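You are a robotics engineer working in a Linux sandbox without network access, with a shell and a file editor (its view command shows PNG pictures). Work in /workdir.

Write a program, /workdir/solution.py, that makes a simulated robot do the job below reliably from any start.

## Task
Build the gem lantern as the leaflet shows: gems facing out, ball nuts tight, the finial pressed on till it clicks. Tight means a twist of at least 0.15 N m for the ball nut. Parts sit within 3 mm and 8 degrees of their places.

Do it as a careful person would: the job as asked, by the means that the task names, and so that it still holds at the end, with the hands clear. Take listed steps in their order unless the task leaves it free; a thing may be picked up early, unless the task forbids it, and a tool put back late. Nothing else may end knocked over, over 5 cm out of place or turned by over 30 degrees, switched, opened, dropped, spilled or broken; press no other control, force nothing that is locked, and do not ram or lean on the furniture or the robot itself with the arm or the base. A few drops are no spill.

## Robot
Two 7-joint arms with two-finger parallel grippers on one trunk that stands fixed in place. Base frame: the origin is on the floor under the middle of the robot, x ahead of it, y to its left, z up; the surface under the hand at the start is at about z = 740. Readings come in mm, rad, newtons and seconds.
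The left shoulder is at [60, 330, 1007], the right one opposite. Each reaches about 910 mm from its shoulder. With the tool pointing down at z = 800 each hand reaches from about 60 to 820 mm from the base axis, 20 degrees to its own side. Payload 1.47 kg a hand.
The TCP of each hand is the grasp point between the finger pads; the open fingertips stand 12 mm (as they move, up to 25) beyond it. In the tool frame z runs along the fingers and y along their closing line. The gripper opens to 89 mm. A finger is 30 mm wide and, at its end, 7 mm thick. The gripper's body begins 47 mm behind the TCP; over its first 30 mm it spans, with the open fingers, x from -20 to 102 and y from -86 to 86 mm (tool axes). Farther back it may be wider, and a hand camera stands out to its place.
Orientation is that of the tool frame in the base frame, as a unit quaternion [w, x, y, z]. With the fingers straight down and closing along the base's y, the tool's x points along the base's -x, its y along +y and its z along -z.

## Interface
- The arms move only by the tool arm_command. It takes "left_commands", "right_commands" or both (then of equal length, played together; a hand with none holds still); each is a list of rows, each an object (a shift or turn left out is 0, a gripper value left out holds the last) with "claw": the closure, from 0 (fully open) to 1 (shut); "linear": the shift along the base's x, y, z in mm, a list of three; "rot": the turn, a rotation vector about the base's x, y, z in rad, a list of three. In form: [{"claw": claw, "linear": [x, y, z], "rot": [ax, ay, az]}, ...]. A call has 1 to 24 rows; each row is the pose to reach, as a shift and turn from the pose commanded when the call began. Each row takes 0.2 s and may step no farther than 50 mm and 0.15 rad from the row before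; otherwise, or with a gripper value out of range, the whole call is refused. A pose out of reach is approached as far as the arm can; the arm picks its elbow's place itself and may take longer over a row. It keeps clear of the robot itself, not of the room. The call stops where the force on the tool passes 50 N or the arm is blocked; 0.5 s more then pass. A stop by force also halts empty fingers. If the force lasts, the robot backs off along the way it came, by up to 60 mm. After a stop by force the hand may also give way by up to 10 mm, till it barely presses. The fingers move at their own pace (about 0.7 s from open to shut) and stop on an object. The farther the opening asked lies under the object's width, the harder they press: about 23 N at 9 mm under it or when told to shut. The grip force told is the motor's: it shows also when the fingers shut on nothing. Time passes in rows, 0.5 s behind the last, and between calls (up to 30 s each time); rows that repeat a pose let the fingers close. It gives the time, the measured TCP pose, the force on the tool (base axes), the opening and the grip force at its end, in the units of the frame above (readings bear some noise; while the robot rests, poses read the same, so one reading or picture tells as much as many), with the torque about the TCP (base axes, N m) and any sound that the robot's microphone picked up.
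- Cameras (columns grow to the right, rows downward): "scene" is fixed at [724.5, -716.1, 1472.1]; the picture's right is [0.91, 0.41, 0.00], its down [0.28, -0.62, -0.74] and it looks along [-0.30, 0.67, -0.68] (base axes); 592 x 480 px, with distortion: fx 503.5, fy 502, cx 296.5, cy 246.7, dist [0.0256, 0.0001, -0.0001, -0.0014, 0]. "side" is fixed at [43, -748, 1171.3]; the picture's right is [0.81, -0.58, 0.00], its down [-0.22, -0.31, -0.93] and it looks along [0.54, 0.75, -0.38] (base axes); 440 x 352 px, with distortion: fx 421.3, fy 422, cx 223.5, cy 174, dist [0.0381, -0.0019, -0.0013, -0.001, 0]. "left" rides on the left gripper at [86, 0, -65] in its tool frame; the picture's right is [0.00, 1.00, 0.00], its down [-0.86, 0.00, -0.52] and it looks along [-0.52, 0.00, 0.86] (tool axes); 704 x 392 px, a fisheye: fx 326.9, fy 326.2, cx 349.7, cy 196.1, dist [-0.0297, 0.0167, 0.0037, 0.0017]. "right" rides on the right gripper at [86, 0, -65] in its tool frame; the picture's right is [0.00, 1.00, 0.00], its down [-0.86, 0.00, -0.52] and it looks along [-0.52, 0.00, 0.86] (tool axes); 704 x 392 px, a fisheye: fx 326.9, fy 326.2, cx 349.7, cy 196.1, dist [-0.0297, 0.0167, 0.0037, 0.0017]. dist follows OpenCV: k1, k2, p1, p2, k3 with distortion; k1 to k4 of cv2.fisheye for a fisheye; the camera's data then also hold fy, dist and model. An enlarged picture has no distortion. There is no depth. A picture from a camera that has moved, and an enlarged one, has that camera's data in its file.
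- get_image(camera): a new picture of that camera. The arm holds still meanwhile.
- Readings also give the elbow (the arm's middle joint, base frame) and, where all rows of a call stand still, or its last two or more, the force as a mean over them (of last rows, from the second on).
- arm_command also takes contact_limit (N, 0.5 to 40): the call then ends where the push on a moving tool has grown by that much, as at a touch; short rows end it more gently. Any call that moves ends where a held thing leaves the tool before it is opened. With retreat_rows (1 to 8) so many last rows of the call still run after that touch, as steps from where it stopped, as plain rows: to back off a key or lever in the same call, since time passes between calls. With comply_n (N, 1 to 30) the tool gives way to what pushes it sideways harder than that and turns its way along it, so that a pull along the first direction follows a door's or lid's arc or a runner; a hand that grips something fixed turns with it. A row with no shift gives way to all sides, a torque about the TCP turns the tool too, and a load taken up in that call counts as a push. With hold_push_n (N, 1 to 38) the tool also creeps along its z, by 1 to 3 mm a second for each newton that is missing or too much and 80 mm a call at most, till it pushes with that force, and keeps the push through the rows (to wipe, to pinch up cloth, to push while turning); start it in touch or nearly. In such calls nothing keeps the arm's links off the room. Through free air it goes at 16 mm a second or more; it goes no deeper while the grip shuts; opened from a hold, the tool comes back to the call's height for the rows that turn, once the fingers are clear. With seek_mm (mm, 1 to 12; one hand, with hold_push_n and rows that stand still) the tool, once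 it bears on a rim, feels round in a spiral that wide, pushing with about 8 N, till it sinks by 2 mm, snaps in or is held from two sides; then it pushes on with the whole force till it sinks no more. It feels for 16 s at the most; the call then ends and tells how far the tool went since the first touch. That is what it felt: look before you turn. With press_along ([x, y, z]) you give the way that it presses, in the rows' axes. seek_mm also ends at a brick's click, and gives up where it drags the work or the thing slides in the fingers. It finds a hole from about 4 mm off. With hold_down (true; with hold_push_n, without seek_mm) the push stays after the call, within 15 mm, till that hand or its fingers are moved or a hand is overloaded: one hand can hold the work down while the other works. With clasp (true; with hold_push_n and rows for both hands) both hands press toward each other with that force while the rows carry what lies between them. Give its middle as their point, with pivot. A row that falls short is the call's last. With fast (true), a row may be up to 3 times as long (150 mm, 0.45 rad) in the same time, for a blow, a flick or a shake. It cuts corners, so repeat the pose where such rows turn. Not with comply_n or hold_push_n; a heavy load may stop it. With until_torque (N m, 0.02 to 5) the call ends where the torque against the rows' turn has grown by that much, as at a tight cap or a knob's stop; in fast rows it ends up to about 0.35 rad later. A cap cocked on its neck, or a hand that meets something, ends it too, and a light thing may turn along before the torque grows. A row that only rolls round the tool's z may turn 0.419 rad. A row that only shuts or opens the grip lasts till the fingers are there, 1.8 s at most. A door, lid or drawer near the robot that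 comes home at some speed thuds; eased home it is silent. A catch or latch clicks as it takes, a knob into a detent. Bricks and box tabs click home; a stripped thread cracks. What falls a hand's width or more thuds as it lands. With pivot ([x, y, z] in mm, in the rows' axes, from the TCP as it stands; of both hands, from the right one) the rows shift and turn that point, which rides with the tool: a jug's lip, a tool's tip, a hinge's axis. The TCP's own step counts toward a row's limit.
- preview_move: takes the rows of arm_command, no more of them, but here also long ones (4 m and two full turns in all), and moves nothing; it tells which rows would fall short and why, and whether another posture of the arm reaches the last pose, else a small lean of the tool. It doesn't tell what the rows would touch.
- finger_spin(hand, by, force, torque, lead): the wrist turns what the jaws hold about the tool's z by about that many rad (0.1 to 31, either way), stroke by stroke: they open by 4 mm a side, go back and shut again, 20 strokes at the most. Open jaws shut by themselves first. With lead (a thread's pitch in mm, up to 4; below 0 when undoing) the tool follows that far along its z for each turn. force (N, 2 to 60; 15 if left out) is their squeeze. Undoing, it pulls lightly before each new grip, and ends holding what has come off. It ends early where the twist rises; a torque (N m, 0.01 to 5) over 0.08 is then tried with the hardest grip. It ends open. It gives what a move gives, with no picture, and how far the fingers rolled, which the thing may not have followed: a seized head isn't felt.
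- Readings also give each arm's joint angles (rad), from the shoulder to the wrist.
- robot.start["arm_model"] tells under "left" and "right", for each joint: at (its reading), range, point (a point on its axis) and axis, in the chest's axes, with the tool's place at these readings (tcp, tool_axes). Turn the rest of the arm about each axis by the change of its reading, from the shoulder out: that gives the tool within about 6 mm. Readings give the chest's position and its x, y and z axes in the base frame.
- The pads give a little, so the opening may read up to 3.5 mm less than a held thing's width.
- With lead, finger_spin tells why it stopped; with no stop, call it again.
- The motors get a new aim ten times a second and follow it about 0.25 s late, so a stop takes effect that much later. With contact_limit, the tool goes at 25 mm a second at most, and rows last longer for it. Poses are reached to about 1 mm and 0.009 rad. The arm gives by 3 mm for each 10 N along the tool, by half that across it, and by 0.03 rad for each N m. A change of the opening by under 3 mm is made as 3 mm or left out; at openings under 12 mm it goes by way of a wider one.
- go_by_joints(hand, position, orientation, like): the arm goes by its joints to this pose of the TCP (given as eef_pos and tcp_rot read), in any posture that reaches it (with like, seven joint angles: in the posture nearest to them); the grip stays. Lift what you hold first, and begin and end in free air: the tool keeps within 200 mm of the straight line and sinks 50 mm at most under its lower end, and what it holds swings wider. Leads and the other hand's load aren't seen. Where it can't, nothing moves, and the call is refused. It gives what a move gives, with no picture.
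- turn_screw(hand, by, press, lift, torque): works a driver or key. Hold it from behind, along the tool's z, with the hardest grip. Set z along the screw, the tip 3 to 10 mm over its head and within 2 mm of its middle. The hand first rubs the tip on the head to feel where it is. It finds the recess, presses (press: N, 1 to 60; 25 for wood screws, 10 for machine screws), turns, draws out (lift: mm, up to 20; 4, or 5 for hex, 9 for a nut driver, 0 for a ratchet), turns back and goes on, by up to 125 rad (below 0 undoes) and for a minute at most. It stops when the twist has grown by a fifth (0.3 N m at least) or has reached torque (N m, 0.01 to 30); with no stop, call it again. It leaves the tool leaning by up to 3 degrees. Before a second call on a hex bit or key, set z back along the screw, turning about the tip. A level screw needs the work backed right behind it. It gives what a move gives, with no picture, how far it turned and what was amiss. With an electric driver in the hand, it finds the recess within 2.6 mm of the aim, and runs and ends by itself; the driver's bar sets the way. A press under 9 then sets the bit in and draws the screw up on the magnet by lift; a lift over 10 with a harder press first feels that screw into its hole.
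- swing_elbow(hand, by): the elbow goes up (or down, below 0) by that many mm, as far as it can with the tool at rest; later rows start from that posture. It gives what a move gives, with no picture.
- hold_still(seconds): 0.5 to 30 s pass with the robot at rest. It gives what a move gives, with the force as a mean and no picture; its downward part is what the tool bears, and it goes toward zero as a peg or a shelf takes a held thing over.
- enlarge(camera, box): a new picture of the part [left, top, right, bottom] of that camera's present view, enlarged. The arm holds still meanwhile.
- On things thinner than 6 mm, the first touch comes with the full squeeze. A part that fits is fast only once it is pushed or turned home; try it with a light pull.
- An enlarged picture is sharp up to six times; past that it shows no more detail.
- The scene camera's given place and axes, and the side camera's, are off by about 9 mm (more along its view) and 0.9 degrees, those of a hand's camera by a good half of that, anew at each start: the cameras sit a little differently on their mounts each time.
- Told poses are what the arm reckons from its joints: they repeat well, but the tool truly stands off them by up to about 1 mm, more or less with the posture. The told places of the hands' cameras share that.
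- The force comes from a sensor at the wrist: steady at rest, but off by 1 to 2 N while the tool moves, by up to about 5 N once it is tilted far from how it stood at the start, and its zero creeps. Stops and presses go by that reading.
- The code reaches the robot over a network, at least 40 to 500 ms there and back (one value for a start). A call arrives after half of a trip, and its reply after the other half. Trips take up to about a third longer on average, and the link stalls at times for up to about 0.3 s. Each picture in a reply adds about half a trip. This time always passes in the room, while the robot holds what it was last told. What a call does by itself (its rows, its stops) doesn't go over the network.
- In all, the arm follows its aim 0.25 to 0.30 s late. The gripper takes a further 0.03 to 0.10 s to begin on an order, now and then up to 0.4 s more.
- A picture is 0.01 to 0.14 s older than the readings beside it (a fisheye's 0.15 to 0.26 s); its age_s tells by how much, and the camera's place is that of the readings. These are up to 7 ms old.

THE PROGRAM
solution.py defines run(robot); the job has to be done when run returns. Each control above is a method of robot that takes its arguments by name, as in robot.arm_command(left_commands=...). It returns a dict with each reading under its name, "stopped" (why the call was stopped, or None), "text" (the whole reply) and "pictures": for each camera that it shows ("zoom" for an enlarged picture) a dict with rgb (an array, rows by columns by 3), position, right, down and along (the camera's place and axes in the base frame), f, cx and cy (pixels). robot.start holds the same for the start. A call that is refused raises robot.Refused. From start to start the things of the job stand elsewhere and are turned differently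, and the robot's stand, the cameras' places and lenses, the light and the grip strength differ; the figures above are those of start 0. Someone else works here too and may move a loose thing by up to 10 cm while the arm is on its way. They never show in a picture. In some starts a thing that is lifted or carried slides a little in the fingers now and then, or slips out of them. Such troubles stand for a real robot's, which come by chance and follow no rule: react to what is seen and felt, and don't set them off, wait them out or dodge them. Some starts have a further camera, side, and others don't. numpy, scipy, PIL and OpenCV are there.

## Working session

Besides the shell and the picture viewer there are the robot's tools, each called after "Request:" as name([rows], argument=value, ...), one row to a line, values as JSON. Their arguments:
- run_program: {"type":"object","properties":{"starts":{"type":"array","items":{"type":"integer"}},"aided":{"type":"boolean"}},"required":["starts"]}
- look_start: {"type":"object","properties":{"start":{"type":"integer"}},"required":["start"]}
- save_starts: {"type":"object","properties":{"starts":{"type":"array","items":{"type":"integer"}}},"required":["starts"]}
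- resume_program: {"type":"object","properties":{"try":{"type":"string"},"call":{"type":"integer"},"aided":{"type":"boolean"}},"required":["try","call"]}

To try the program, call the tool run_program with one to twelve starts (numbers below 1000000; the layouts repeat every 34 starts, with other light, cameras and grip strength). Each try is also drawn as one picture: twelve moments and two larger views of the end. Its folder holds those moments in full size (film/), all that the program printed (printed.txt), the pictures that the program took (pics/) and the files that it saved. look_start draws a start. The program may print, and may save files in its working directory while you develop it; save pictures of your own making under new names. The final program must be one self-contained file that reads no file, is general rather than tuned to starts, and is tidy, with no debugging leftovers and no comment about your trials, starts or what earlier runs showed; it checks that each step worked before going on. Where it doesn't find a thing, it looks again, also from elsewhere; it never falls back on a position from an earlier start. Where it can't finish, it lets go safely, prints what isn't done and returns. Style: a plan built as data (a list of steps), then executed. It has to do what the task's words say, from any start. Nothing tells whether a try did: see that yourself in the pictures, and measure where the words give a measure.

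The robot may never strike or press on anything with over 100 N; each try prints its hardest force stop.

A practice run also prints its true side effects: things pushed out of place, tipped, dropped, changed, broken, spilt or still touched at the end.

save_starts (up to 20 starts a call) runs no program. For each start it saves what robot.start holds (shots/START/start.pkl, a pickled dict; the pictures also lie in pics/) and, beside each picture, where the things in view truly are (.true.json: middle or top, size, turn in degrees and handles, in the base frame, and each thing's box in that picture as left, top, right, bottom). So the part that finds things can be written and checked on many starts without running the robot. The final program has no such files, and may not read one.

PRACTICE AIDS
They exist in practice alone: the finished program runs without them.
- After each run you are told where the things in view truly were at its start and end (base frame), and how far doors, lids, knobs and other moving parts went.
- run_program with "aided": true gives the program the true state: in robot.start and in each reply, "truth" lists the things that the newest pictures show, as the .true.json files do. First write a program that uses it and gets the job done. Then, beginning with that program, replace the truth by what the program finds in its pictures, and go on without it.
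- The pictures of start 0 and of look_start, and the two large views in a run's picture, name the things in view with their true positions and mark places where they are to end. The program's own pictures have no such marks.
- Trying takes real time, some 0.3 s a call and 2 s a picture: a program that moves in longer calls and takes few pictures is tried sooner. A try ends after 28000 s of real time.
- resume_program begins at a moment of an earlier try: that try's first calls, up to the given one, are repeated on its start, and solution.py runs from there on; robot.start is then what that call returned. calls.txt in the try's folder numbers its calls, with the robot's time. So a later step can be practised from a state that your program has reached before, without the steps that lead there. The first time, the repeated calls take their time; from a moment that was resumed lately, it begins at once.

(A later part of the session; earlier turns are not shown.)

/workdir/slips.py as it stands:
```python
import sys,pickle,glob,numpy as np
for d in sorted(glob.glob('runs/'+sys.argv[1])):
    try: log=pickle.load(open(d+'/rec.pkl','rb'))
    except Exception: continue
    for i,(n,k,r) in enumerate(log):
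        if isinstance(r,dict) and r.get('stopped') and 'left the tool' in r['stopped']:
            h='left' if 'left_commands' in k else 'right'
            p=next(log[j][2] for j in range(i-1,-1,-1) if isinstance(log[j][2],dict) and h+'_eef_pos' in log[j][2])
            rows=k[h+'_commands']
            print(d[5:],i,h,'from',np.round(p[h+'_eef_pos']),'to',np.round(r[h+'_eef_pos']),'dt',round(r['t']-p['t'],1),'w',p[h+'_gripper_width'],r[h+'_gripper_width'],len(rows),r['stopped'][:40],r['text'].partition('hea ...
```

```bash
cd /workdir && cat calls.py | head -30; python3 calls.py 037_start382 793 815 | cut -c1-220; ls runs/037_start382/film; awk '/^STEP 5/,/^STEP 9/' runs/037_start396/notes.txt | cut -c1-230 | head -150
```

```text
import pickle,sys,glob,numpy as np
from scipy.spatial.transform import Rotation as R
L=pickle.load(open(glob.glob(f'/workdir/runs/{sys.argv[1]}')[0]+'/rec.pkl','rb')); a=int(sys.argv[2]); b=int(sys.argv[3]) if len(sys.argv)>3 else len(L)
for i in range(len(L))[a:b]:
    n,k,r=L[i]
    if isinstance(r,str): print(i,n,'REFUSED',r); continue
    if n=='enlarge': print(i,'look',k['camera']); continue
    if n=='hold_still': continue
    h=k.get('hand') or ('left' if 'left_commands' in k else 'right'); rows=k.get(h+'_commands',[{}])
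    M=R.from_quat(np.roll(r[h+'_tcp_rot'],-1)).as_matrix()
    print(i,r['t'],h[0],n[:6] if n!='arm_command' else len(rows),{q:v for q,v in k.items() if 'commands' not in q and q!='hand'} or '',np.round(rows[-1].get('linear',[rows[-1].get('claw',0)]),1).tolist(),r[h+'_eef_pos'],'yaw %d tilt %d'%(np.degrees(np.arctan2(-M[0,1],M[1,1])),np.degrees(np.arccos(min(1,-M[2,2])))),'F',r[h+'_ft_force'],'w',r[h+'_gripper_width'],(r['stopped'] or '')[:110])
793 look left
794 1967.1 l 5  [79.8, 29.8, -25.1] [423.6, -263.8, 812.3] yaw 110 tilt 44 F [0.6, 0.0, 4.2] w 36.1 
796 look left
797 1970.5 l 1  [0.1, -0.5, -14.4] [423.9, -264.0, 797.9] yaw 110 tilt 44 F [0.5, 0.1, 4.1] w 36.1 
798 1972.6 l 7 {'contact_limit': 5} [-0.5, -0.3, -25.3] [423.3, -264.5, 773.0] yaw 110 tilt 45 F [0.7, 0.1, 4.1] w 36.1 
800 look left
801 1975.7 l 1  [0.1, 0.3, -2.7] [423.0, -264.7, 770.3] yaw 110 tilt 45 F [0.7, 0.0, 4.2] w 36.1 
802 1976.8 l 1  [0.9] [422.9, -264.6, 770.2] yaw 110 tilt 45 F [0.7, 0.1, 4.4] w 20.7 
803 1979.7 l 22  [13.6, 392.3, 275.8] [423.0, -264.7, 1041.9] yaw 110 tilt 45 F [0.7, 0.0, 4.2] w 10.1 stopped in row 9 (left hand): the held thing left the tool; the commanded pose is now the measured one
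804 1985.3 l 22  [-84.0, 708.8, 4.1] [339.0, 444.2, 1045.9] yaw 173 tilt 4 F [-0.7, 0.6, 2.7] w 10.1 
805 1987.3 l 6  [-9.0, 75.9, 0.0] [330.3, 520.1, 1046.3] yaw 179 tilt 0 F [-1.0, 0.6, 2.9] w 10.1 
806 1988.8 l 1  [0.0] [330.2, 519.9, 1046.2] yaw 179 tilt 0 F [-1.1, 0.6, 2.7] w 88.8 
807 1990.3 l swing_ {'by': 200} [0] [330.3, 519.7, 1046.0] yaw 179 tilt 0 F [-1.2, 0.8, 2.9] w 88.8 
808 1992.4 l 7  [4.7, -189.7, 0.0] [335.0, 330.4, 1046.1] yaw -179 tilt 14 F [-0.4, 0.1, 2.6] w 88.8 
810 look left
811 1996.0 l 6  [160.1, 19.2, 0.0] [495.3, 349.9, 1045.7] yaw 179 tilt 15 F [-0.5, 0.1, 2.5] w 88.8 
813 look left
814 1999.8 l 6  [160.1, -39.7, 0.4] [655.1, 309.6, 1046.5] yaw -179 tilt 14 F [-0.6, 0.0, 2.6] w 88.8 
00_0s.png
01_54s.png
02_131s.png
03_226s.png
04_357s.png
05_557s.png
06_774s.png
07_1056s.png
08_1315s.png
09_1658s.png
10_2064s.png
11_2426s.png
STEP 5 145 fit_part 73
plan post 3.78 ('left', 18, 0) None
see post left [589.62 344.55 752.  ] [-1.28  0.07  0.  ] 0.0 0.96 d014
see post left [588.97 344.71 751.74] [-0.65  0.17 -0.26] 0.0 0.94 d015
 grip 18.0 [-0.6 -0.1 -0.1] 24.0 0.34
 weight -0.1
 align [ 0.4   0.06  1.45  0.11 -0.14 -0.05  0.5   0.18 -1.5  -0.41 -0.33 -0.77  2.89  0.67  1.15] [0.86 0.84 0.85 0.84] d016
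 close [-0.06  0.27  0.08  0.    0.    0.02 -0.11 -0.02 -0.04 -0.   -0.02 -0.05  2.51  0.38  1.01] [0.97 0.97 0.96 0.93] d017
  down post [0. 0.] [-0.23  0.09  1.59] [-0.5  0.4  2.4]
see post left [565.38  69.08 753.52] [-0.45  0.24  0.98] 0.0 0.99 d018
STEP 6 177 fit_part 80
plan post 3.92 ('left', 18, 0) None
see post left [637.82 326.87 752.  ] [-1.81  0.52  0.  ] 0.0 0.95 d019
see post left [637.02 327.04 751.77] [-0.8   0.18 -0.23] 0.0 0.94 d020
 grip 18.0 [-0.3 -0.1  0.3] 23.9 0.23
 weight 0.1
TROUBLE 397.7 the post slipped out of the fingers
post [((0.68), (0.48), [602.0, 169.0], 0)]
plan post 3.88 ('left', 18, 0) None
 side [0, 0, 0, 0, 0, 0, 0, 0, 0, 0, 0, 0, 0, 0, 0, 0, 0, 0]
rests post [(0, (0.96)), (0, (0.97)), (84, (0.48)), (89, (0.4)), (90, (0.38)), (90, (0.36)), (95, (0.42)), (91, (0.3)), (88, (0.36)), (91, (0.38))]
examined [601.15 167.64 790.  ] 0.0 d021
plan post 3.86 ('left', 18, 0) None
see post left [601.11 167.85 740.  ] [-0.04  0.22  0.  ] 0.0 0.98 d022
see post left [600.75 167.87 739.71] [-0.36  0.02 -0.29] 0.0 0.97 d023
 grip 18.0 [-0.3  0.2  0.4] 25.1 0.11
 align [-0.14 -0.19  1.3   0.04 -0.1   0.11  0.88  0.03 -2.32 -0.14 -0.07  0.25  2.16  0.73  0.81] [0.88 0.89 0.88 0.82] d024
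 close [ 0.32  0.28  0.74  0.    0.    0.   -0.11  0.02  0.29 -0.01  0.02 -0.    2.38  0.53  0.6 ] [0.96 0.94 0.9  0.95] d025
  down post [0. 0.] [ 0.29 -0.07  4.5 ] [-0.6  0.7  2.5]
  down post [0.9 0. ] [0.49 0.03 4.5 ] [-0.6  0.   2.3]
  down post [0.45 0.78] [0.49 0.53 4.3 ] [-1.5 -2.1  1.9]
  down post [-0.45  0.78] [0.59 0.13 4.3 ] [ 0.  -0.8  1.7]
  down post [-0.9  0. ] [-0.81  0.63  4.6 ] [ 1.2 -0.6  1.6]
  down post [-0.45 -0.78] [-0.41 -0.17  4.4 ] [1.3 0.5 1.8]
  down post [ 0.45 -0.78] [ 0.29 -0.47  4.5 ] [-1.6  2.6  1.9]
  down post [1.8 0. ] [ 0.59 -0.87  4.5 ] [-3.8  2.8  2.5]
  down post [1.46 1.06] [0.79 0.03 4.6 ] [-6.4  0.   2.2]
  down post [0.56 1.71] [0.49 0.43 4.6 ] [-1.  -0.1  2. ]
  down post [-0.56  1.71] [-0.31  0.33  4.5 ] [-1.1 -1.9  1.6]
  down post [-1.46  1.06] [-0.81  0.73  4.6 ] [ 0.8 -2.8  0.8]
  down post [-1.8  0. ] [-1.51  1.03  4.6 ] [ 2.8 -2.4  2.2]
  down post [-1.46 -1.06] [-1.11 -0.07  4.4 ] [1.8 2.1 1.2]
  down post [-0.56 -1.71] [-1.01 -0.27  4.4 ] [-0.8  5.9  3.2]
  down post [ 0.56 -1.71] [-0.91 -1.47  4.5 ] [-2.9  5.2  3.8]
  down post [ 1.46 -1.06] [ 0.19 -3.07  4.4 ] [-4.3  3.9  4. ]
TROUBLE 624.4 the post did not go in
top [((0.92), 0.6, [557.0, -233.0], 0), ((0.92), (0.8), [557.0, -233.0], 0)]
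dome [((0.92), 0.6, [733.0, -365.0], 0), ((0.39), (0.99), [725.0, -359.0], 142), ((0.92), (0.98), [733.0, -365.0], 0)]
finial [((0.66), 0.6, [678.0, -220.0], 90), ((0.67), (0.98), [678.0, -220.0], 90), ((0.69), (0.96), [678.0, -219.0], 90)]
nut [((0.97), 0.6, [601.0, -432.0], 0), ((0.93), (0.98), [715.0, -166.0], 0), ((0.88), (0.98), [622.0, -363.0], 0), ((0.67), (0.98), [714.0, -167.0], 180), ((0.91), (0.97), [515.0, -344.0], 0), ((0.96), (0.97), [601.0, -432.0], 0)
nut [((0.91), 0.6, [515.0, -344.0], 0), ((0.93), (0.98), [715.0, -166.0], 0), ((0.88), (0.98), [622.0, -363.0], 0), ((0.67), (0.98), [714.0, -167.0], 180), ((0.91), (0.97), [515.0, -344.0], 0), ((0.65), (0.97), [622.0, -363.0], 18
nut [((0.9), 0.6, [622.0, -361.0], 0), ((0.88), (0.98), [622.0, -363.0], 0), ((0.91), (0.97), [515.0, -344.0], 0), ((0.65), (0.97), [622.0, -363.0], 180), ((0.69), (0.97), [513.0, -345.0], 180), ((0.46), (0.92), [519.0, -342.0], 1
nut [((0.88), (0.98), [622.0, -363.0], 0), ((0.65), (0.97), [622.0, -363.0], 180), ((0.52), (0.91), [625.0, -360.0], 158), ((0.65), (0.88), [613.0, -374.0], 90)]
plan post 3.79 ('left', 18, 0) None
 align [-0.35 -2.89  1.26  0.11 -0.2   1.26  0.06 -0.01  3.24  0.02 -0.14 -0.35  2.41  0.53  1.09] [0.92 0.96 0.91 0.87] d026
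 align [ 0.39  0.29  1.24  0.09 -0.18 -0.04 -0.06  0.01 -2.94  0.05  0.09 -0.02  2.71  0.79  1.19] [0.86 0.89 0.92 0.86] d027
 close [ 0.09  0.21  1.16  0.    0.   -0.01 -0.01 -0.02  0.5   0.    0.02  0.01  2.32  0.67  0.99] [0.94 0.92 0.91 0.94] d028
  down post [0. 0.] [ 0.2  -0.46  3.49] [-1.4  2.3  2.6]
  down post [0.9 0. ] [ 0.2  -0.46  3.59] [-0.9  2.   2.3]
  down post [0.45 0.78] [0.4  0.64 3.49] [-1.4  0.   2.2]
  down post [-0.45  0.78] [0.4  0.54 3.49] [-1.   0.3  2.5]
  down post [-0.9  0. ] [-1.    0.44  3.29] [ 1.2 -1.5  1.9]
  down post [-0.45 -0.78] [-0.5  -0.46  3.49] [-0.9  0.3  2.2]
  down post [ 0.45 -0.78] [ 0.1  -0.46  3.49] [-1.4  2.5  1.9]
  down post [1.8 0. ] [ 0.2  -0.46  3.39] [-5.1  2.5  3. ]
  down post [1.46 1.06] [ 0.2  -0.26  3.49] [-1.3  0.6  1.8]
  down post [0.56 1.71] [0.2  0.74 3.49] [-3.7 -1.2  1.8]
  down post [-0.56  1.71] [-0.2   0.94  3.49] [-1.4 -2.9  0.7]
  down post [-1.46  1.06] [-1.    1.14  3.39] [-0.5 -2.6  1.4]
  down post [-1.8  0. ] [-1.3   0.94  3.29] [-1.   0.2  2.5]
  down post [-1.46 -1.06] [-1.2   0.34  3.29] [0.9 2.5 1.4]
  down post [-0.56 -1.71] [-0.8  -1.76  3.59] [-0.4  4.2  2. ]
  down post [ 0.56 -1.71] [-0.5  -1.66  3.59] [-2.7  5.4  3.5]
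  down post [ 1.46 -1.06] [ 0.2  -2.56  3.29] [-4.7  4.3  3.6]
TROUBLE 814.5 the post did not go in
plan post 3.79 ('left', 18, 0) None
 align [ 0.05 -2.64  1.42  0.09 -0.08  1.49  0.11 -0.03  4.99 -0.03 -0.25  0.26  2.32  0.72  1.04] [0.94 0.98 0.9  0.81] d029
 align [ 0.2  -0.03  1.38  0.06 -0.08  0.01  0.04  0.01 -1.39  0.04  0.04  0.18  2.52  0.63  1.06] [0.88 0.91 0.9  0.82] d030
 close [ 0.06  0.32  0.55  0.    0.   -0.01 -0.12 -0.01  0.19 -0.    0.01 -0.02  2.59  0.48  0.71] [0.96 0.95 0.91 0.97] d031
  down post [0. 0.] [-0.09 -0.25  2.6 ] [ 0.6 -0.2  1.8]
  down post [0.9 0. ] [0.81 0.15 2.4 ] [-1.  -0.9  1.4]
  down post [0.45 0.78] [0.91 0.55 2.4 ] [-0.8 -2.   1.6]
  down post [-0.45  0.78] [-0.19  0.75  2.5 ] [-0.7 -0.5  2.3]
  down post [-0.9  0. ] [-0.59  0.25  2.3 ] [0.6 0.3 4. ]
  down post [-0.45 -0.78] [-0.69  0.15  2.3 ] [1.  0.6 1.8]
  down post [ 0.45 -0.78] [ 0.31 -0.15  2.5 ] [-2.2  3.3  2.2]
  down post [1.8 0. ] [ 0.81 -0.35  2.5 ] [-3.   3.1  2.3]
  down post [1.46 1.06] [ 0.91 -0.85  2.2 ] [-4.4 -0.1  1.3]
see post left [558.68 -25.   753.71] [-0.44 -0.65  1.17] 0.0 0.97 d032
STEP 7 466 fit_part 164
plan post 6.03 ('left', 18, 15) None
see post left [685.74 308.82 752.  ] [-2.63  0.6   0.  ] 0.0 0.99 d033
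see post left [685.51 308.91 751.74] [-0.23  0.1  -0.26] 0.0 0.98 d034
 grip 18.0 [-0.4 -0.3 -0.3] 24.3 14.93
 weight 0.4
 align [-0.04 -0.2   0.48  0.1  -0.08  0.19  1.52  0.06 -1.94 -0.2  -0.07 -0.61  2.71  0.73 -0.19] [0.93 0.93 0.81 0.89] d035
 close [-0.03  0.32  0.19  0.    0.    0.01 -0.19 -0.02 -0.06 -0.01 -0.01  0.04  2.48  0.59 -0.34] [0.96 0.94 0.96 0.94] d036
  down post [0. 0.] [ 0.09 -0.59  3.09] [-0.8  0.2  1.9]
  down post [0.9 0. ] [0.59 0.11 2.89] [-1.9 -2.8  1. ]
  down post [0.45 0.78] [0.09 0.41 2.89] [-1.1 -2.3  0.7]
  down post [-0.45  0.78] [0.29 0.51 2.89] [-1.1 -4.   0.3]
  down post [-0.9  0. ] [-0.31  0.61  2.99] [ 0.3 -3.3  0.1]
  down post [-0.45 -0.78] [-0.51 -0.49  2.79] [ 1.4 -0.4  1.4]
  down post [ 0.45 -0.78] [ 0.69 -0.69  2.89] [-0.7  1.4  2. ]
  down post [1.8 0. ] [ 0.89 -0.09  2.89] [-1.2 -0.1  1.6]
  down post [1.46 1.06] [0.99 0.01 2.89] [-4.  -0.6  1.4]
  down post [0.56 1.71] [0.79 0.31 2.79] [-3.4 -2.6  1.1]
  down post [-0.56  1.71] [0.89 1.61 3.39] [-0.1 -4.7 -0.8]
  down post [-1.46  1.06] [-0.21  1.71  3.39] [ 3.  -4.4 -0.7]
  down post [-1.8  0. ] [-0.91  1.61  3.09] [ 4.7 -3.2 -0.8]
  down post [-1.46 -1.06] [-0.61  0.71  3.09] [-0.6  0.   1.4]
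  down post [-0.56 -1.71] [-0.31  0.51  2.99] [-1.1  4.   2.1]
  down post [ 0.56 -1.71] [ 0.29 -0.19  3.09] [-1.1  0.7  1.6]
  down post [ 1.46 -1.06] [ 0.49 -0.19  3.09] [-3.4  2.7  3.3]
TROUBLE 1055.9 the post did not go in
plan post 5.91 ('left', 18, 15) None
 align [-0.02  0.8   0.49  0.14 -0.04 -0.3   0.04 -0.03  0.12  0.15  0.07 -0.4   2.33  0.54  0.34] [0.77 0.66 0.83 0.8 ] d037
 close [-0.08 -0.04  0.34  0.    0.   -0.01 -0.12  0.02 -0.03  0.03  0.01 -0.09  2.27  0.06  0.08] [0.98 0.97 0.96 0.91] d038
  down post [0. 0.] [ 0.4  -0.37  4.95] [-0.4  0.1  1.5]
  down post [0.9 0. ] [0.6  0.43 4.85] [-1.  -1.6  1.6]
  down post [0.45 0.78] [0.5  0.33 4.85] [-1.3 -1.9  1.7]
  down post [-0.45  0.78] [0.   0.33 5.05] [-1.1 -2.1  1.5]
  down post [-0.9  0. ] [-0.9  -0.07  5.05] [ 0.3 -2.1  2.7]
  down post [-0.45 -0.78] [ 0.   -0.37  5.05] [-0.7  0.   2.3]
  down post [ 0.45 -0.78] [-0.2  -0.87  4.85] [-0.8 -0.2  1.8]
  down post [1.8 0. ] [0.7  0.03 4.85] [-3.5 -0.3  1.5]
  down post [1.46 1.06] [0.6  0.13 4.85] [-3.5 -1.4  0.8]
  down post [0.56 1.71] [0.7  0.63 4.95] [-1.1 -0.7  1.6]
  down post [-0.56  1.71] [-0.1   1.03  4.75] [ 1.  -3.4  0.4]
  down post [-1.46  1.06] [-0.7   0.93  4.75] [ 3.6 -4.4 -0.5]
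  down post [-1.8  0. ] [-1.1   1.03  4.85] [ 3.5 -2.4  0.4]
  down post [-1.46 -1.06] [-1.7   0.23  4.85] [2.2 1.  2. ]
  down post [-0.56 -1.71] [-1.   -0.67  4.85] [-0.3  0.7  1.8]
  down post [ 0.56 -1.71] [-0.6  -0.57  4.95] [-5.7  4.2  4.1]
  down post [ 1.46 -1.06] [ 0.4  -1.07  4.95] [-7.1  3.7  4.8]
TROUBLE 1171.5 the post did not go in
 again [-3.14  2.59  1.6 ] 7.24
top [((0.91), 0.6, [558.0, -233.0], 0), ((0.91), (0.8), [558.0, -233.0], 0), ((0.91), (0.8), [558.0, -233.0], 0)]
dome [((0.95), 0.6, [731.0, -367.0], 0), ((0.36), (0.99), [726.0, -370.0], 142), ((0.95), (0.98), [731.0, -367.0], 0)]
finial [((0.69), 0.6, [678.0, -219.0], 90), ((0.65), (0.99), [678.0, -219.0], 90), ((0.7), (0.98), [678.0, -219.0], 90)]
nut [((0.97), 0.6, [600.0, -432.0], 0), ((0.88), (0.98), [513.0, -344.0], 0), ((0.64), (0.98), [514.0, -344.0], 180), ((0.93), (0.97), [622.0, -363.0], 0), ((0.66), (0.97), [600.0, -431.0], 180), ((0.93), (0.97), [715.0, -166.0], 
nut [((0.92), 0.6, [715.0, -166.0], 0), ((0.88), (0.98), [513.0, -344.0], 0), ((0.64), (0.98), [514.0, -344.0], 180), ((0.93), (0.97), [622.0, -363.0], 0), ((0.93), (0.97), [715.0, -166.0], 0), ((0.69), (0.97), [714.0, -167.0], 18
nut [((0.84), 0.6, [514.0, -343.0], 0), ((0.88), (0.98), [513.0, -344.0], 0), ((0.64), (0.98), [514.0, -344.0], 180), ((0.93), (0.97), [715.0, -166.0], 0), ((0.69), (0.97), [714.0, -167.0], 180), ((0.52), (0.93), [517.0, -339.0], 
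nut [((0.88), (0.98), [513.0, -344.0], 0), ((0.64), (0.98), [514.0, -344.0], 180), ((0.52), (0.93), [517.0, -339.0], 158), ((0.58), (0.9), [504.0, -334.0], 90)]
plan post 5.9 ('left', 18, 15) None
 align [ 0.1  -0.57  0.53  0.11 -0.17 -0.91 -0.61  0.08  2.88  0.08 -0.45  0.23  2.25  0.97  0.27] [0.93 0.99 0.81 0.85] d039
 align [ 0.01  0.04  0.63  0.13 -0.16  0.01 -0.05 -0.02 -0.02  0.03  0.   -0.1   2.17  1.09  0.45] [0.94 0.96 0.84 0.87] d040
 close [ 0.13  0.11  0.65  0.    0.   -0.01 -0.09 -0.01  0.18  0.01 -0.06  0.05  1.94  1.06  0.34] [0.98 0.98 0.97 0.95] d041
  down post [0. 0.] [ 0.41 -0.24  3.89] [-1.1 -0.1  2. ]
  down post [0.9 0. ] [ 0.41 -0.04  3.89] [-1.3 -0.5  1.7]
```

View /workdir/runs/037_start382/film.png

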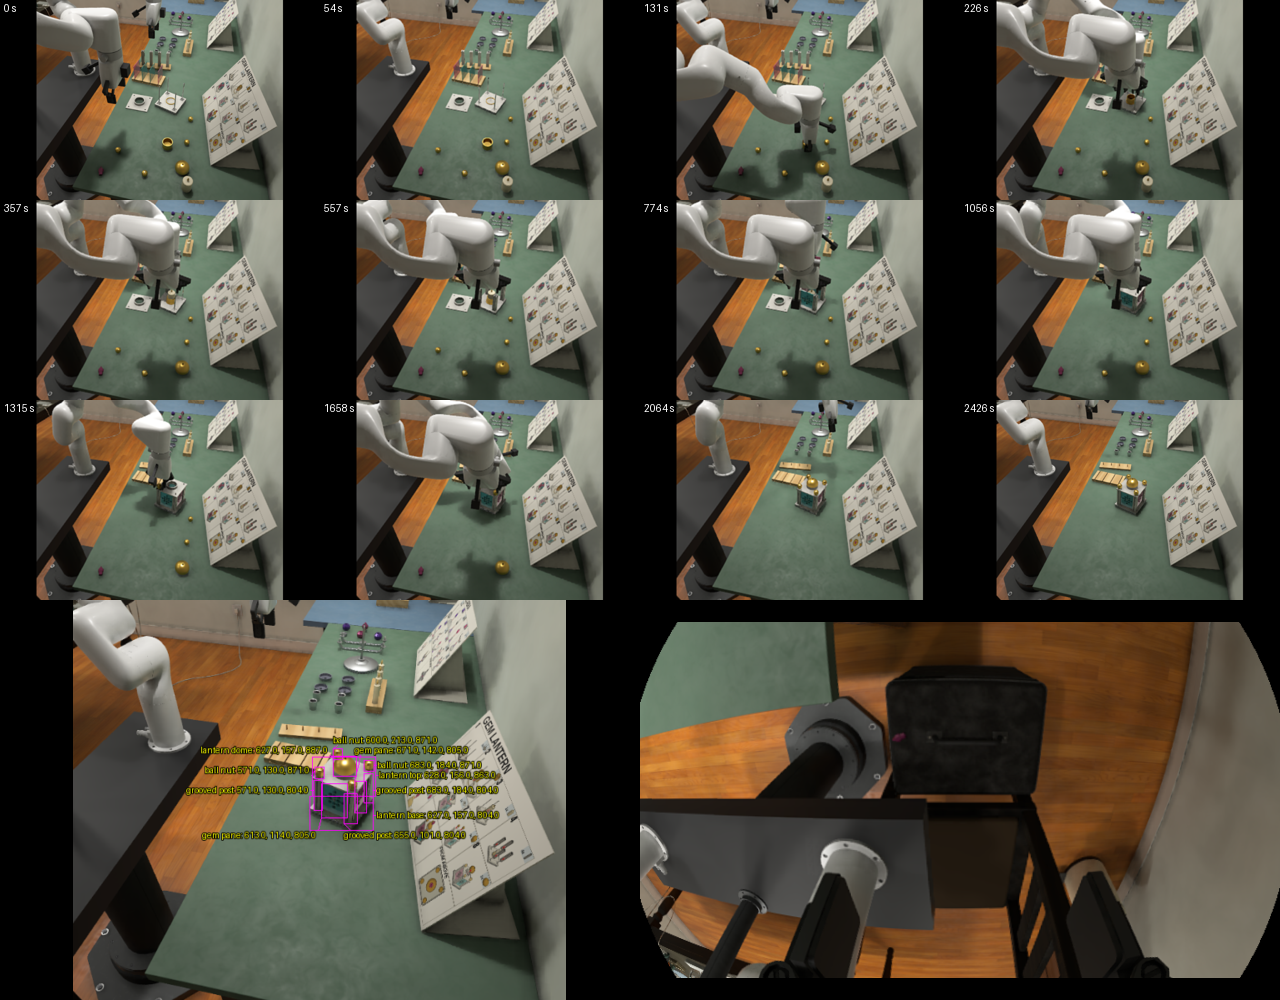

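```bash
cd /workdir && python3 calls.py 037_start396 0 2000 > tmp/c396.txt; grep -n 'force on\|50 N\|passed\|blocked' tmp/c396.txt | cut -c1-260 | head; awk '/^STEP 7/,/^STEP 9/' runs/037_start396/notes.txt | grep -v '^nut\|^top\|^dome\|^finial' | awk '!/down post/ || /\[0. 0.\]/ || /1.46 -1.06\] \[/' | cut -c1-200; echo; cat dn.py; python3 dn.py 2>&1 | tail -20
```

```text
89:107 233.2 l 8 {'contact_limit': 5} [-0.0, 0.8, -5.4] [605.4, 21.2, 789.0] yaw 175 tilt 0 F [-0.5, 0.3, 0.7] w 44.0 stopped in row 8 (left hand): the force on the tool changed by as much as was asked; the commanded pose now li
117:140 301.0 l 16 {'contact_limit': 5} [-0.1, -0.1, -10.8] [605.4, 21.1, 818.9] yaw 175 tilt 0 F [-0.5, 0.3, 0.3] w 35.2 stopped in row 16 (left hand): the force on the tool changed by as much as was asked; the commanded pose now l
143:172 359.9 l 16 {'contact_limit': 5} [0.2, -0.4, -10.8] [564.7, 68.6, 839.9] yaw 174 tilt 0 F [-0.3, 0.2, 0.6] w 18.0 stopped in row 14 (left hand): the force on the tool changed by as much as was asked; the commanded pose now l
219:270 550.1 l 15 {'contact_limit': 5} [-0.2, 0.2, -10.3] [558.1, -19.2, 843.0] yaw 175 tilt 0 F [-0.1, 0.2, 0.3] w 18.0 stopped in row 10 (left hand): the force on the tool changed by as much as was asked; the commanded pose now l
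222:273 554.6 l 13 {'contact_limit': 5} [0.7, -0.0, -8.9] [558.4, -19.1, 843.0] yaw 175 tilt 0 F [-0.2, -0.8, 0.6] w 18.0 stopped in row 6 (left hand): the force on the tool changed by as much as was asked; the commanded pose now li
225:276 559.6 l 14 {'contact_limit': 5} [-0.0, 0.1, -9.2] [558.4, -18.7, 842.8] yaw 175 tilt 0 F [-0.8, -1.5, 0.2] w 18.0 stopped in row 8 (left hand): the force on the tool changed by as much as was asked; the commanded pose now li
228:279 564.4 l 12 {'contact_limit': 5} [-0.5, 0.2, -8.3] [558.1, -18.6, 842.8] yaw 176 tilt 0 F [-0.4, -1.2, 0.8] w 18.0 stopped in row 8 (left hand): the force on the tool changed by as much as was asked; the commanded pose now li
231:282 568.9 l 13 {'contact_limit': 5} [-0.2, -0.7, -8.9] [557.3, -18.6, 843.1] yaw 175 tilt 0 F [0.3, -0.5, 0.5] w 18.0 stopped in row 7 (left hand): the force on the tool changed by as much as was asked; the commanded pose now li
234:285 573.4 l 13 {'contact_limit': 5} [0.1, -1.0, -8.5] [557.6, -20.0, 843.0] yaw 176 tilt 0 F [0.2, 0.3, 0.5] w 18.0 stopped in row 6 (left hand): the force on the tool changed by as much as was asked; the commanded pose now li
237:288 578.0 l 13 {'contact_limit': 5} [0.7, -0.2, -8.5] [558.2, -19.7, 843.0] yaw 175 tilt 0 F [-1.1, 1.0, 0.2] w 18.0 stopped in row 7 (left hand): the force on the tool changed by as much as was asked; the commanded pose now li
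STEP 7 466 fit_part 164
plan post 6.03 ('left', 18, 15) None
see post left [685.74 308.82 752.  ] [-2.63  0.6   0.  ] 0.0 0.99 d033
see post left [685.51 308.91 751.74] [-0.23  0.1  -0.26] 0.0 0.98 d034
 grip 18.0 [-0.4 -0.3 -0.3] 24.3 14.93
 weight 0.4
 align [-0.04 -0.2   0.48  0.1  -0.08  0.19  1.52  0.06 -1.94 -0.2  -0.07 -0.61  2.71  0.73 -0.19] [0.93 0.93 0.81 0.89] d035
 close [-0.03  0.32  0.19  0.    0.    0.01 -0.19 -0.02 -0.06 -0.01 -0.01  0.04  2.48  0.59 -0.34] [0.96 0.94 0.96 0.94] d036
  down post [0. 0.] [ 0.09 -0.59  3.09] [-0.8  0.2  1.9]
  down post [-1.46 -1.06] [-0.61  0.71  3.09] [-0.6  0.   1.4]
  down post [ 1.46 -1.06] [ 0.49 -0.19  3.09] [-3.4  2.7  3.3]
TROUBLE 1055.9 the post did not go in
plan post 5.91 ('left', 18, 15) None
 align [-0.02  0.8   0.49  0.14 -0.04 -0.3   0.04 -0.03  0.12  0.15  0.07 -0.4   2.33  0.54  0.34] [0.77 0.66 0.83 0.8 ] d037
 close [-0.08 -0.04  0.34  0.    0.   -0.01 -0.12  0.02 -0.03  0.03  0.01 -0.09  2.27  0.06  0.08] [0.98 0.97 0.96 0.91] d038
  down post [0. 0.] [ 0.4  -0.37  4.95] [-0.4  0.1  1.5]
  down post [-1.46 -1.06] [-1.7   0.23  4.85] [2.2 1.  2. ]
  down post [ 1.46 -1.06] [ 0.4  -1.07  4.95] [-7.1  3.7  4.8]
TROUBLE 1171.5 the post did not go in
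 again [-3.14  2.59  1.6 ] 7.24
plan post 5.9 ('left', 18, 15) None
 align [ 0.1  -0.57  0.53  0.11 -0.17 -0.91 -0.61  0.08  2.88  0.08 -0.45  0.23  2.25  0.97  0.27] [0.93 0.99 0.81 0.85] d039
 align [ 0.01  0.04  0.63  0.13 -0.16  0.01 -0.05 -0.02 -0.02  0.03  0.   -0.1   2.17  1.09  0.45] [0.94 0.96 0.84 0.87] d040
 close [ 0.13  0.11  0.65  0.    0.   -0.01 -0.09 -0.01  0.18  0.01 -0.06  0.05  1.94  1.06  0.34] [0.98 0.98 0.97 0.95] d041
  down post [0. 0.] [ 0.41 -0.24  3.89] [-1.1 -0.1  2. ]
  down post [-1.46 -1.06] [-1.59 -0.34  3.69] [1.7 1.4 1.3]
  down post [ 1.46 -1.06] [-0.09 -0.74  4.09] [-5.9  2.2  2.9]
TROUBLE 1371.0 the post did not go in
plan post 5.92 ('left', 18, 16) None
 align [-0.02 -0.43  0.29  0.13 -0.06 -0.6   0.02  0.02  1.42 -0.07 -0.11  0.46  2.44  0.14 -0.18] [0.89 0.8  0.85 0.78] d042
 close [-0.07  0.44  0.07  0.    0.    0.01 -0.24 -0.03 -0.12 -0.01  0.1   0.06  2.27  0.29 -0.5 ] [0.98 0.96 0.97 0.91] d043
  down post [0. 0.] [ 0.37 -0.25  3.21] [-0.8  0.   2.2]
  down post [-1.46 -1.06] [-1.03  0.65  3.01] [-1.4  3.1  2.7]
  down post [ 1.46 -1.06] [ 0.47 -0.15  3.21] [-3.6  1.8  2.2]
TROUBLE 1504.2 the post did not go in
plan post 5.93 ('left', 18, 16) None
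 align [-0.05  0.6   0.54  0.11 -0.15  0.04 -0.52  0.03  1.08  0.01  0.08 -0.54  2.56  0.67  0.3 ] [0.95 0.97 0.81 0.86] d044
 close [-0.12  0.14  0.73  0.    0.    0.01 -0.09  0.    0.14  0.   -0.05  0.03  2.42  0.82  0.19] [0.98 0.99 0.96 0.96] d045
  down post [0. 0.] [-0.11 -0.14  1.23] [-0.5 -0.5  2. ]
see post left [646.65 -26.18 753.72] [-0.41  0.46  1.18] 0.0 0.98 d046
STEP 8 803 fit_part 234
plan post 4.68 ('left', 18, 0) None
see post left [540.08 363.13 752.  ] [-2.08  0.53  0.  ] 0.0 0.96 d047
see post left [539.96 363.08 751.76] [-0.11 -0.05 -0.24] 0.0 0.99 d048
 grip 18.0 [-0.1 -0.1  0. ] 24.8 0.11
 weight 0.3
 align [ 0.2   0.03  0.83  0.07 -0.08  0.03  0.44 -0.12 -0.73 -0.2   0.37  1.43  2.83  0.59 -0.05] [0.86 0.79 0.81 0.82] d049
 close [-0.22  0.24 -0.06  0.    0.   -0.   -0.31 -0.04  0.14 -0.   -0.32 -0.12  2.58  1.1   0.12] [0.93 0.93 0.98 0.9 ] d050
  down post [0. 0.] [ 0.32 -0.16  1.42] [-1.2 -0.2  2.2]
see post left [651.5   61.55 753.61] [-0.71  0.31  1.07] 0.0 0.98 d051
STEP 9 836 fit_part 240

import sys,glob,re,numpy as np,collections
D=collections.defaultdict(list); I=collections.defaultdict(list)
for d in sorted(sum((glob.glob('runs/'+a) for a in sys.argv[1:]),[])):
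    try: L=open(d+'/notes.txt').read().split('\n')
    except Exception: continue
    n=0
    for a,b in zip(L,L[1:]):
        m=re.match(r'  down (\w+) \[(.*?)\] \[(.*?)\]',a)
        n=n+1 if m else 0
        if m and not b.startswith('  down'):
            D[m[1]].append((float(m[3].split()[2]),n))
            s=re.match(r'see (\w+) \w+ \[.*?\] \[(.*?)\] (\S+) (\S+)',b)
            if s and s[1]==m[1]: I[m[1]].append([*np.array(s[2].split(),float),float(s[3]),float(s[4])])
np.set_printoptions(precision=1,suppress=True,linewidth=200)
for k,v in D.items():
    z=np.sort([a for a,n in v]); A=np.array(I[k]); print(k,'z',z[[0,len(z)//2]],z[-4:],'pecks',sorted(n for a,n in v)[-6:],'inspect xy',np.sort(np.hypot(A[:,0],A[:,1]))[-4:],'z',np.sort(A[:,2])[[0,1,-2,-1]],'share',np.sort(A[:,4])[:3]*10)
```

```bash
cd /workdir && grep 'contact_limit' tmp/c396.txt | awk '$1>140 && $1<900' | grep 'stopped\|touch' | awk '{print}' | sed 's/{.*}//' | cut -c1-120 | awk 'NR%6==1' | head -40
```

```text
172 359.9 l 16  [0.2, -0.4, -10.8] [564.7, 68.6, 839.9] yaw 174 tilt 0 F [-0.3, 0.2, 0.6] w 18.0 stopped in row 14 (left
285 573.4 l 13  [0.1, -1.0, -8.5] [557.6, -20.0, 843.0] yaw 176 tilt 0 F [0.2, 0.3, 0.5] w 18.0 stopped in row 6 (left h
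303 601.1 l 13  [-0.9, 0.0, -9.0] [557.2, -18.3, 843.1] yaw 175 tilt 0 F [-0.3, -2.2, 0.4] w 18.0 stopped in row 8 (left
364 741.7 l 17  [-0.4, 0.4, -11.4] [558.1, -22.5, 843.1] yaw 176 tilt 0 F [-0.8, 0.0, 0.5] w 18.0 stopped in row 12 (lef
382 769.0 l 12  [0.3, -0.4, -7.7] [558.0, -22.5, 843.1] yaw 176 tilt 0 F [-0.6, 1.3, -0.2] w 18.0 stopped in row 5 (left
400 796.0 l 11  [-0.3, -1.1, -7.4] [556.5, -21.1, 842.9] yaw 177 tilt 0 F [0.0, -0.7, 0.9] w 18.0 stopped in row 6 (left
440 876.6 l 10  [0.2, -0.5, -6.9] [558.3, -25.0, 845.3] yaw 178 tilt 0 F [-0.7, -0.3, 0.0] w 18.0 stopped in row 7 (left
458 903.2 l 10  [1.3, 0.2, -6.6] [558.3, -25.4, 845.4] yaw 178 tilt 0 F [-2.9, 2.4, 0.4] w 18.0 stopped in row 3 (left h
508 997.2 l 11  [-0.1, -0.2, -7.5] [644.5, -26.6, 843.6] yaw 178 tilt 14 F [-0.9, -2.4, 0.1] w 18.0 stopped in row 9 (le
526 1025.7 l 13  [-0.6, -0.1, -8.4] [646.2, -25.9, 843.9] yaw 178 tilt 15 F [-0.6, -3.0, -1.1] w 18.0 stopped in row 10 
544 1054.8 l 11  [0.9, -1.0, -7.1] [645.6, -27.3, 843.7] yaw 178 tilt 14 F [-3.1, 1.7, 1.7] w 18.0 stopped in row 7 (lef
578 1118.7 l 13  [0.0, -0.9, -9.1] [645.1, -27.0, 845.7] yaw 177 tilt 14 F [0.2, -0.3, 0.6] w 18.0 stopped in row 6 (lef
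596 1147.2 l 13  [-0.9, 0.1, -9.0] [644.5, -25.9, 845.4] yaw 177 tilt 15 F [2.1, -3.7, -0.7] w 18.0 stopped in row 9 (le
658 1293.7 l 16  [0.1, -0.3, -11.0] [645.7, -27.2, 848.2] yaw 176 tilt 15 F [-0.6, -0.5, 0.6] w 18.0 stopped in row 11 (
676 1322.6 l 12  [0.5, -0.1, -7.9] [645.3, -27.6, 848.2] yaw 176 tilt 15 F [-0.1, -0.6, 0.1] w 18.0 stopped in row 8 (le
694 1351.5 l 12  [-0.4, -1.0, -8.0] [643.9, -26.4, 848.2] yaw 176 tilt 15 F [0.0, -0.8, 0.7] w 18.0 stopped in row 8 (le
732 1430.7 l 11  [0.5, -0.0, -7.5] [645.3, -26.9, 848.2] yaw 176 tilt 15 F [-0.7, 0.2, 0.8] w 18.0 stopped in row 8 (lef
750 1459.6 l 11  [1.2, -0.5, -7.2] [645.5, -26.8, 848.2] yaw 176 tilt 15 F [-3.3, -0.2, 0.9] w 18.0 stopped in row 6 (le
768 1490.1 l 11  [-0.4, -1.8, -7.0] [644.1, -26.7, 848.0] yaw 176 tilt 15 F [0.1, 2.0, 0.6] w 18.0 stopped in row 7 (lef
872 1700.9 l 16  [0.3, -0.5, -11.2] [558.6, 21.8, 840.5] yaw 86 tilt 0 F [-0.3, -0.5, 0.7] w 5.5 stopped in row 15 (left
```

```bash
cd /workdir && python3 dn.py '03[5-7]*' | cut -c1-250; grep -v 'changed by as much' tmp/c396.txt | grep 'stopped' | cut -c1-260; python3 slips.py '03[015-7]*' | cut -c1-200 | tail -40
```

```text
holder z [-0.   0.3] [0.6 0.6 0.7 0.8] pecks [1, 1, 1, 1, 1, 1] inspect xy [1.  1.1 1.2 1.2] z [-1.4 -0.9  0.9  1.2] share [9.3 9.5 9.7]
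candle z [-1.6 -0.1] [0.1 0.2 0.2 0.2] pecks [1, 1, 1, 1, 1, 1] inspect xy [1.2 1.2 1.3 1.4] z [-0.7 -0.4  1.4  1.6] share [9.6 9.6 9.6]
post z [-0.9  0.8] [3.3 4.1 4.4 5. ] pecks [17, 17, 17, 17, 17, 17] inspect xy [1.1 1.2 1.6 1.7] z [-1.4 -1.3  1.2  1.3] share [8.8 8.9 8.9]
pane z [-1.9  0.2] [  4.4   5.1 105.9 106.7] pecks [1, 1, 1, 1, 8, 17] inspect xy [2.3 2.3 2.4 2.4] z [-0.8 -0.7  0.4  0.9] share [8.3 8.5 8.6]
top z [-0.9 -0. ] [0.5 1.5 2.4 2.7] pecks [2, 3, 5, 5, 6, 13] inspect xy [1.1 1.1 1.2 1.4] z [-2.1 -1.5  0.2  0.5] share [7.9 7.9 8.1]
nut z [1.4 5. ] [ 6.7  6.8  8.8 14.5] pecks [4, 4, 5, 5, 5, 17] inspect xy [1.2 1.2 1.3 1.6] z [-2.7 -2.3  1.3  1.9] share [9.  9.  9.1]
dome z [-1.6 -1.1] [-0.8 -0.7 -0.6 -0.3] pecks [1, 1, 1, 1, 1, 1] inspect xy [1.6 1.6 1.8 2.3] z [-2.3 -1.1  0.3  1.6] share [9.1 9.5 9.5]
finial z [0.4 0.9] [1.2 1.3 1.4 2.8] pecks [1, 1, 1, 1, 1, 2] inspect xy [1.4 1.6 1.8 1.9] z [-1.1 -1.1  3.   3.2] share [9.  9.3 9.3]
192 397.7 l 17  [-78.2, -345.9, 110.2] [583.2, 88.9, 978.1] yaw 170 tilt 0 F [-0.3, 0.3, -0.1] w 8.4 stopped in row 12 (left hand): the held thing left the tool; the commanded pose is now the measured one
1536 3589.5 r swing_ {'by': 200} [0] [487.7, -88.9, 766.0] yaw 164 tilt 54 F [0.6, -0.3, 2.7] w 22.0 stopped (right hand): the force on the tool passed its limit at 50 N (the readings are from after the stop); t
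030_start187 647 left from [727.  29. 770.] to [720.  30. 924.] dt 3.2 w 22.3 13.0 17 stopped in row 8 (left hand): the held t  thud stopped in row 8 (left hand): the 
030_start189 579 right from [ 575. -210.  768.] to [552. 110. 921.] dt 4.1 w 22.8 12.0 17 stopped in row 17 (right hand): the held  thud stopped in row 17 (right hand): th
030_start194 388 left from [482. 180. 823.] to [482. 181. 968.] dt 4.2 w 5.7 0.0 22 stopped in row 6 (left hand): the held t 
030_start197 67 left from [437. 146. 771.] to [440. 143. 919.] dt 6.5 w 43.2 33.6 15 stopped in row 6 (left hand): the held t  thud stopped in row 6 (left hand): the 
030_start198 375 left from [685. 296. 824.] to [683. 293. 970.] dt 6.6 w 5.6 0.0 22 stopped in row 7 (left hand): the held t  thud stopped in row 7 (left hand): the 
030_start198 972 right from [ 571. -280.  769.] to [421. 111. 920.] dt 4.6 w 22.9 12.7 22 stopped in row 19 (right hand): the held  thud, thud stopped in row 19 (right han
030_start198 1028 right from [ 641. -253.  768.] to [ 641. -254.  921.] dt 2.9 w 22.9 12.7 22 stopped in row 6 (right hand): the held  
031_start200 698 right from [820. -63. 772.] to [819. -62. 924.] dt 2.0 w 22.4 12.8 15 stopped in row 6 (right hand): the held  
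031_start225 280 left from [677. 338. 823.] to [677. 338. 969.] dt 2.2 w 5.5 0.0 22 stopped in row 5 (left hand): the held t 
035_start306 432 left from [541. 288. 824.] to [541. 288. 970.] dt 2.2 w 5.6 0.0 22 stopped in row 6 (left hand): the held t 
035_start306 704 left from [665.  95. 949.] to [ 409.  419. 1046.] dt 4.3 w 5.6 0.0 22 stopped in row 17 (left hand): the held   thud stopped in row 17 (left hand): the
035_start309 430 left from [651. 242. 823.] to [651. 242. 960.] dt 2.2 w 5.5 0.0 22 stopped in row 5 (left hand): the held t 
035_start309 565 left from [557. 246. 824.] to [557. 246. 970.] dt 2.3 w 5.5 0.0 22 stopped in row 6 (left hand): the held t  thud stopped in row 6 (left hand): the 
035_start309 1159 right from [ 770. -181.  775.] to [ 770. -181.  933.] dt 2.0 w 55.5 45.9 18 stopped in row 6 (right hand): the held   thud stopped in row 6 (right hand): the
035_start328 87 right from [ 330. -520. 1046.] to [ 330. -520. 1048.] dt 1.3 w 62.9 62.9 22 stopped in row 1 (left hand): the held t 
036_start341 663 right from [ 788. -136.  772.] to [ 787. -136.  914.] dt 1.8 w 22.7 12.9 17 stopped in row 6 (right hand): the held  
036_start356 797 left from [633. -48. 769.] to [633. -48. 900.] dt 2.3 w 20.7 9.9 22 stopped in row 5 (left hand): the held t 
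036_start359 310 left from [593. 321. 855.] to [593. 319. 970.] dt 2.1 w 5.7 0.0 11 stopped in row 5 (left hand): the held t 
037_start382 803 left from [ 423. -265.  770.] to [ 423. -265. 1042.] dt 2.9 w 20.7 10.1 22 stopped in row 9 (left hand): the held t  thud, thud stopped in row 9 (left hand)
037_start385 824 left from [ 578. -171.  774.] to [ 578. -171.  923.] dt 2.7 w 55.8 46.4 22 stopped in row 6 (left hand): the held t 
037_start391 451 right from [ 460. -262.  769.] to [469. -42. 920.] dt 3.4 w 22.8 12.0 19 stopped in row 13 (right hand): the held 
037_start394 401 left from [406. 193. 854.] to [412. 190. 969.] dt 2.1 w 5.6 0.0 22 stopped in row 6 (left hand): the held t 
037_start394 786 left from [ 624. -150.  770.] to [ 623. -150.  918.] dt 2.2 w 22.4 12.4 18 stopped in row 6 (left hand): the held t 
037_start394 877 left from [431. -66. 767.] to [431. -66. 929.] dt 2.1 w 22.8 12.0 18 stopped in row 6 (left hand): the held t 
037_start396 192 left from [637. 327. 868.] to [583.  89. 978.] dt 3.3 w 18.0 8.4 17 stopped in row 12 (left hand): the held  
037_start404 793 left from [655. -56. 774.] to [655. -56. 930.] dt 2.2 w 55.5 46.4 20 stopped in row 6 (left hand): the held t 
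```

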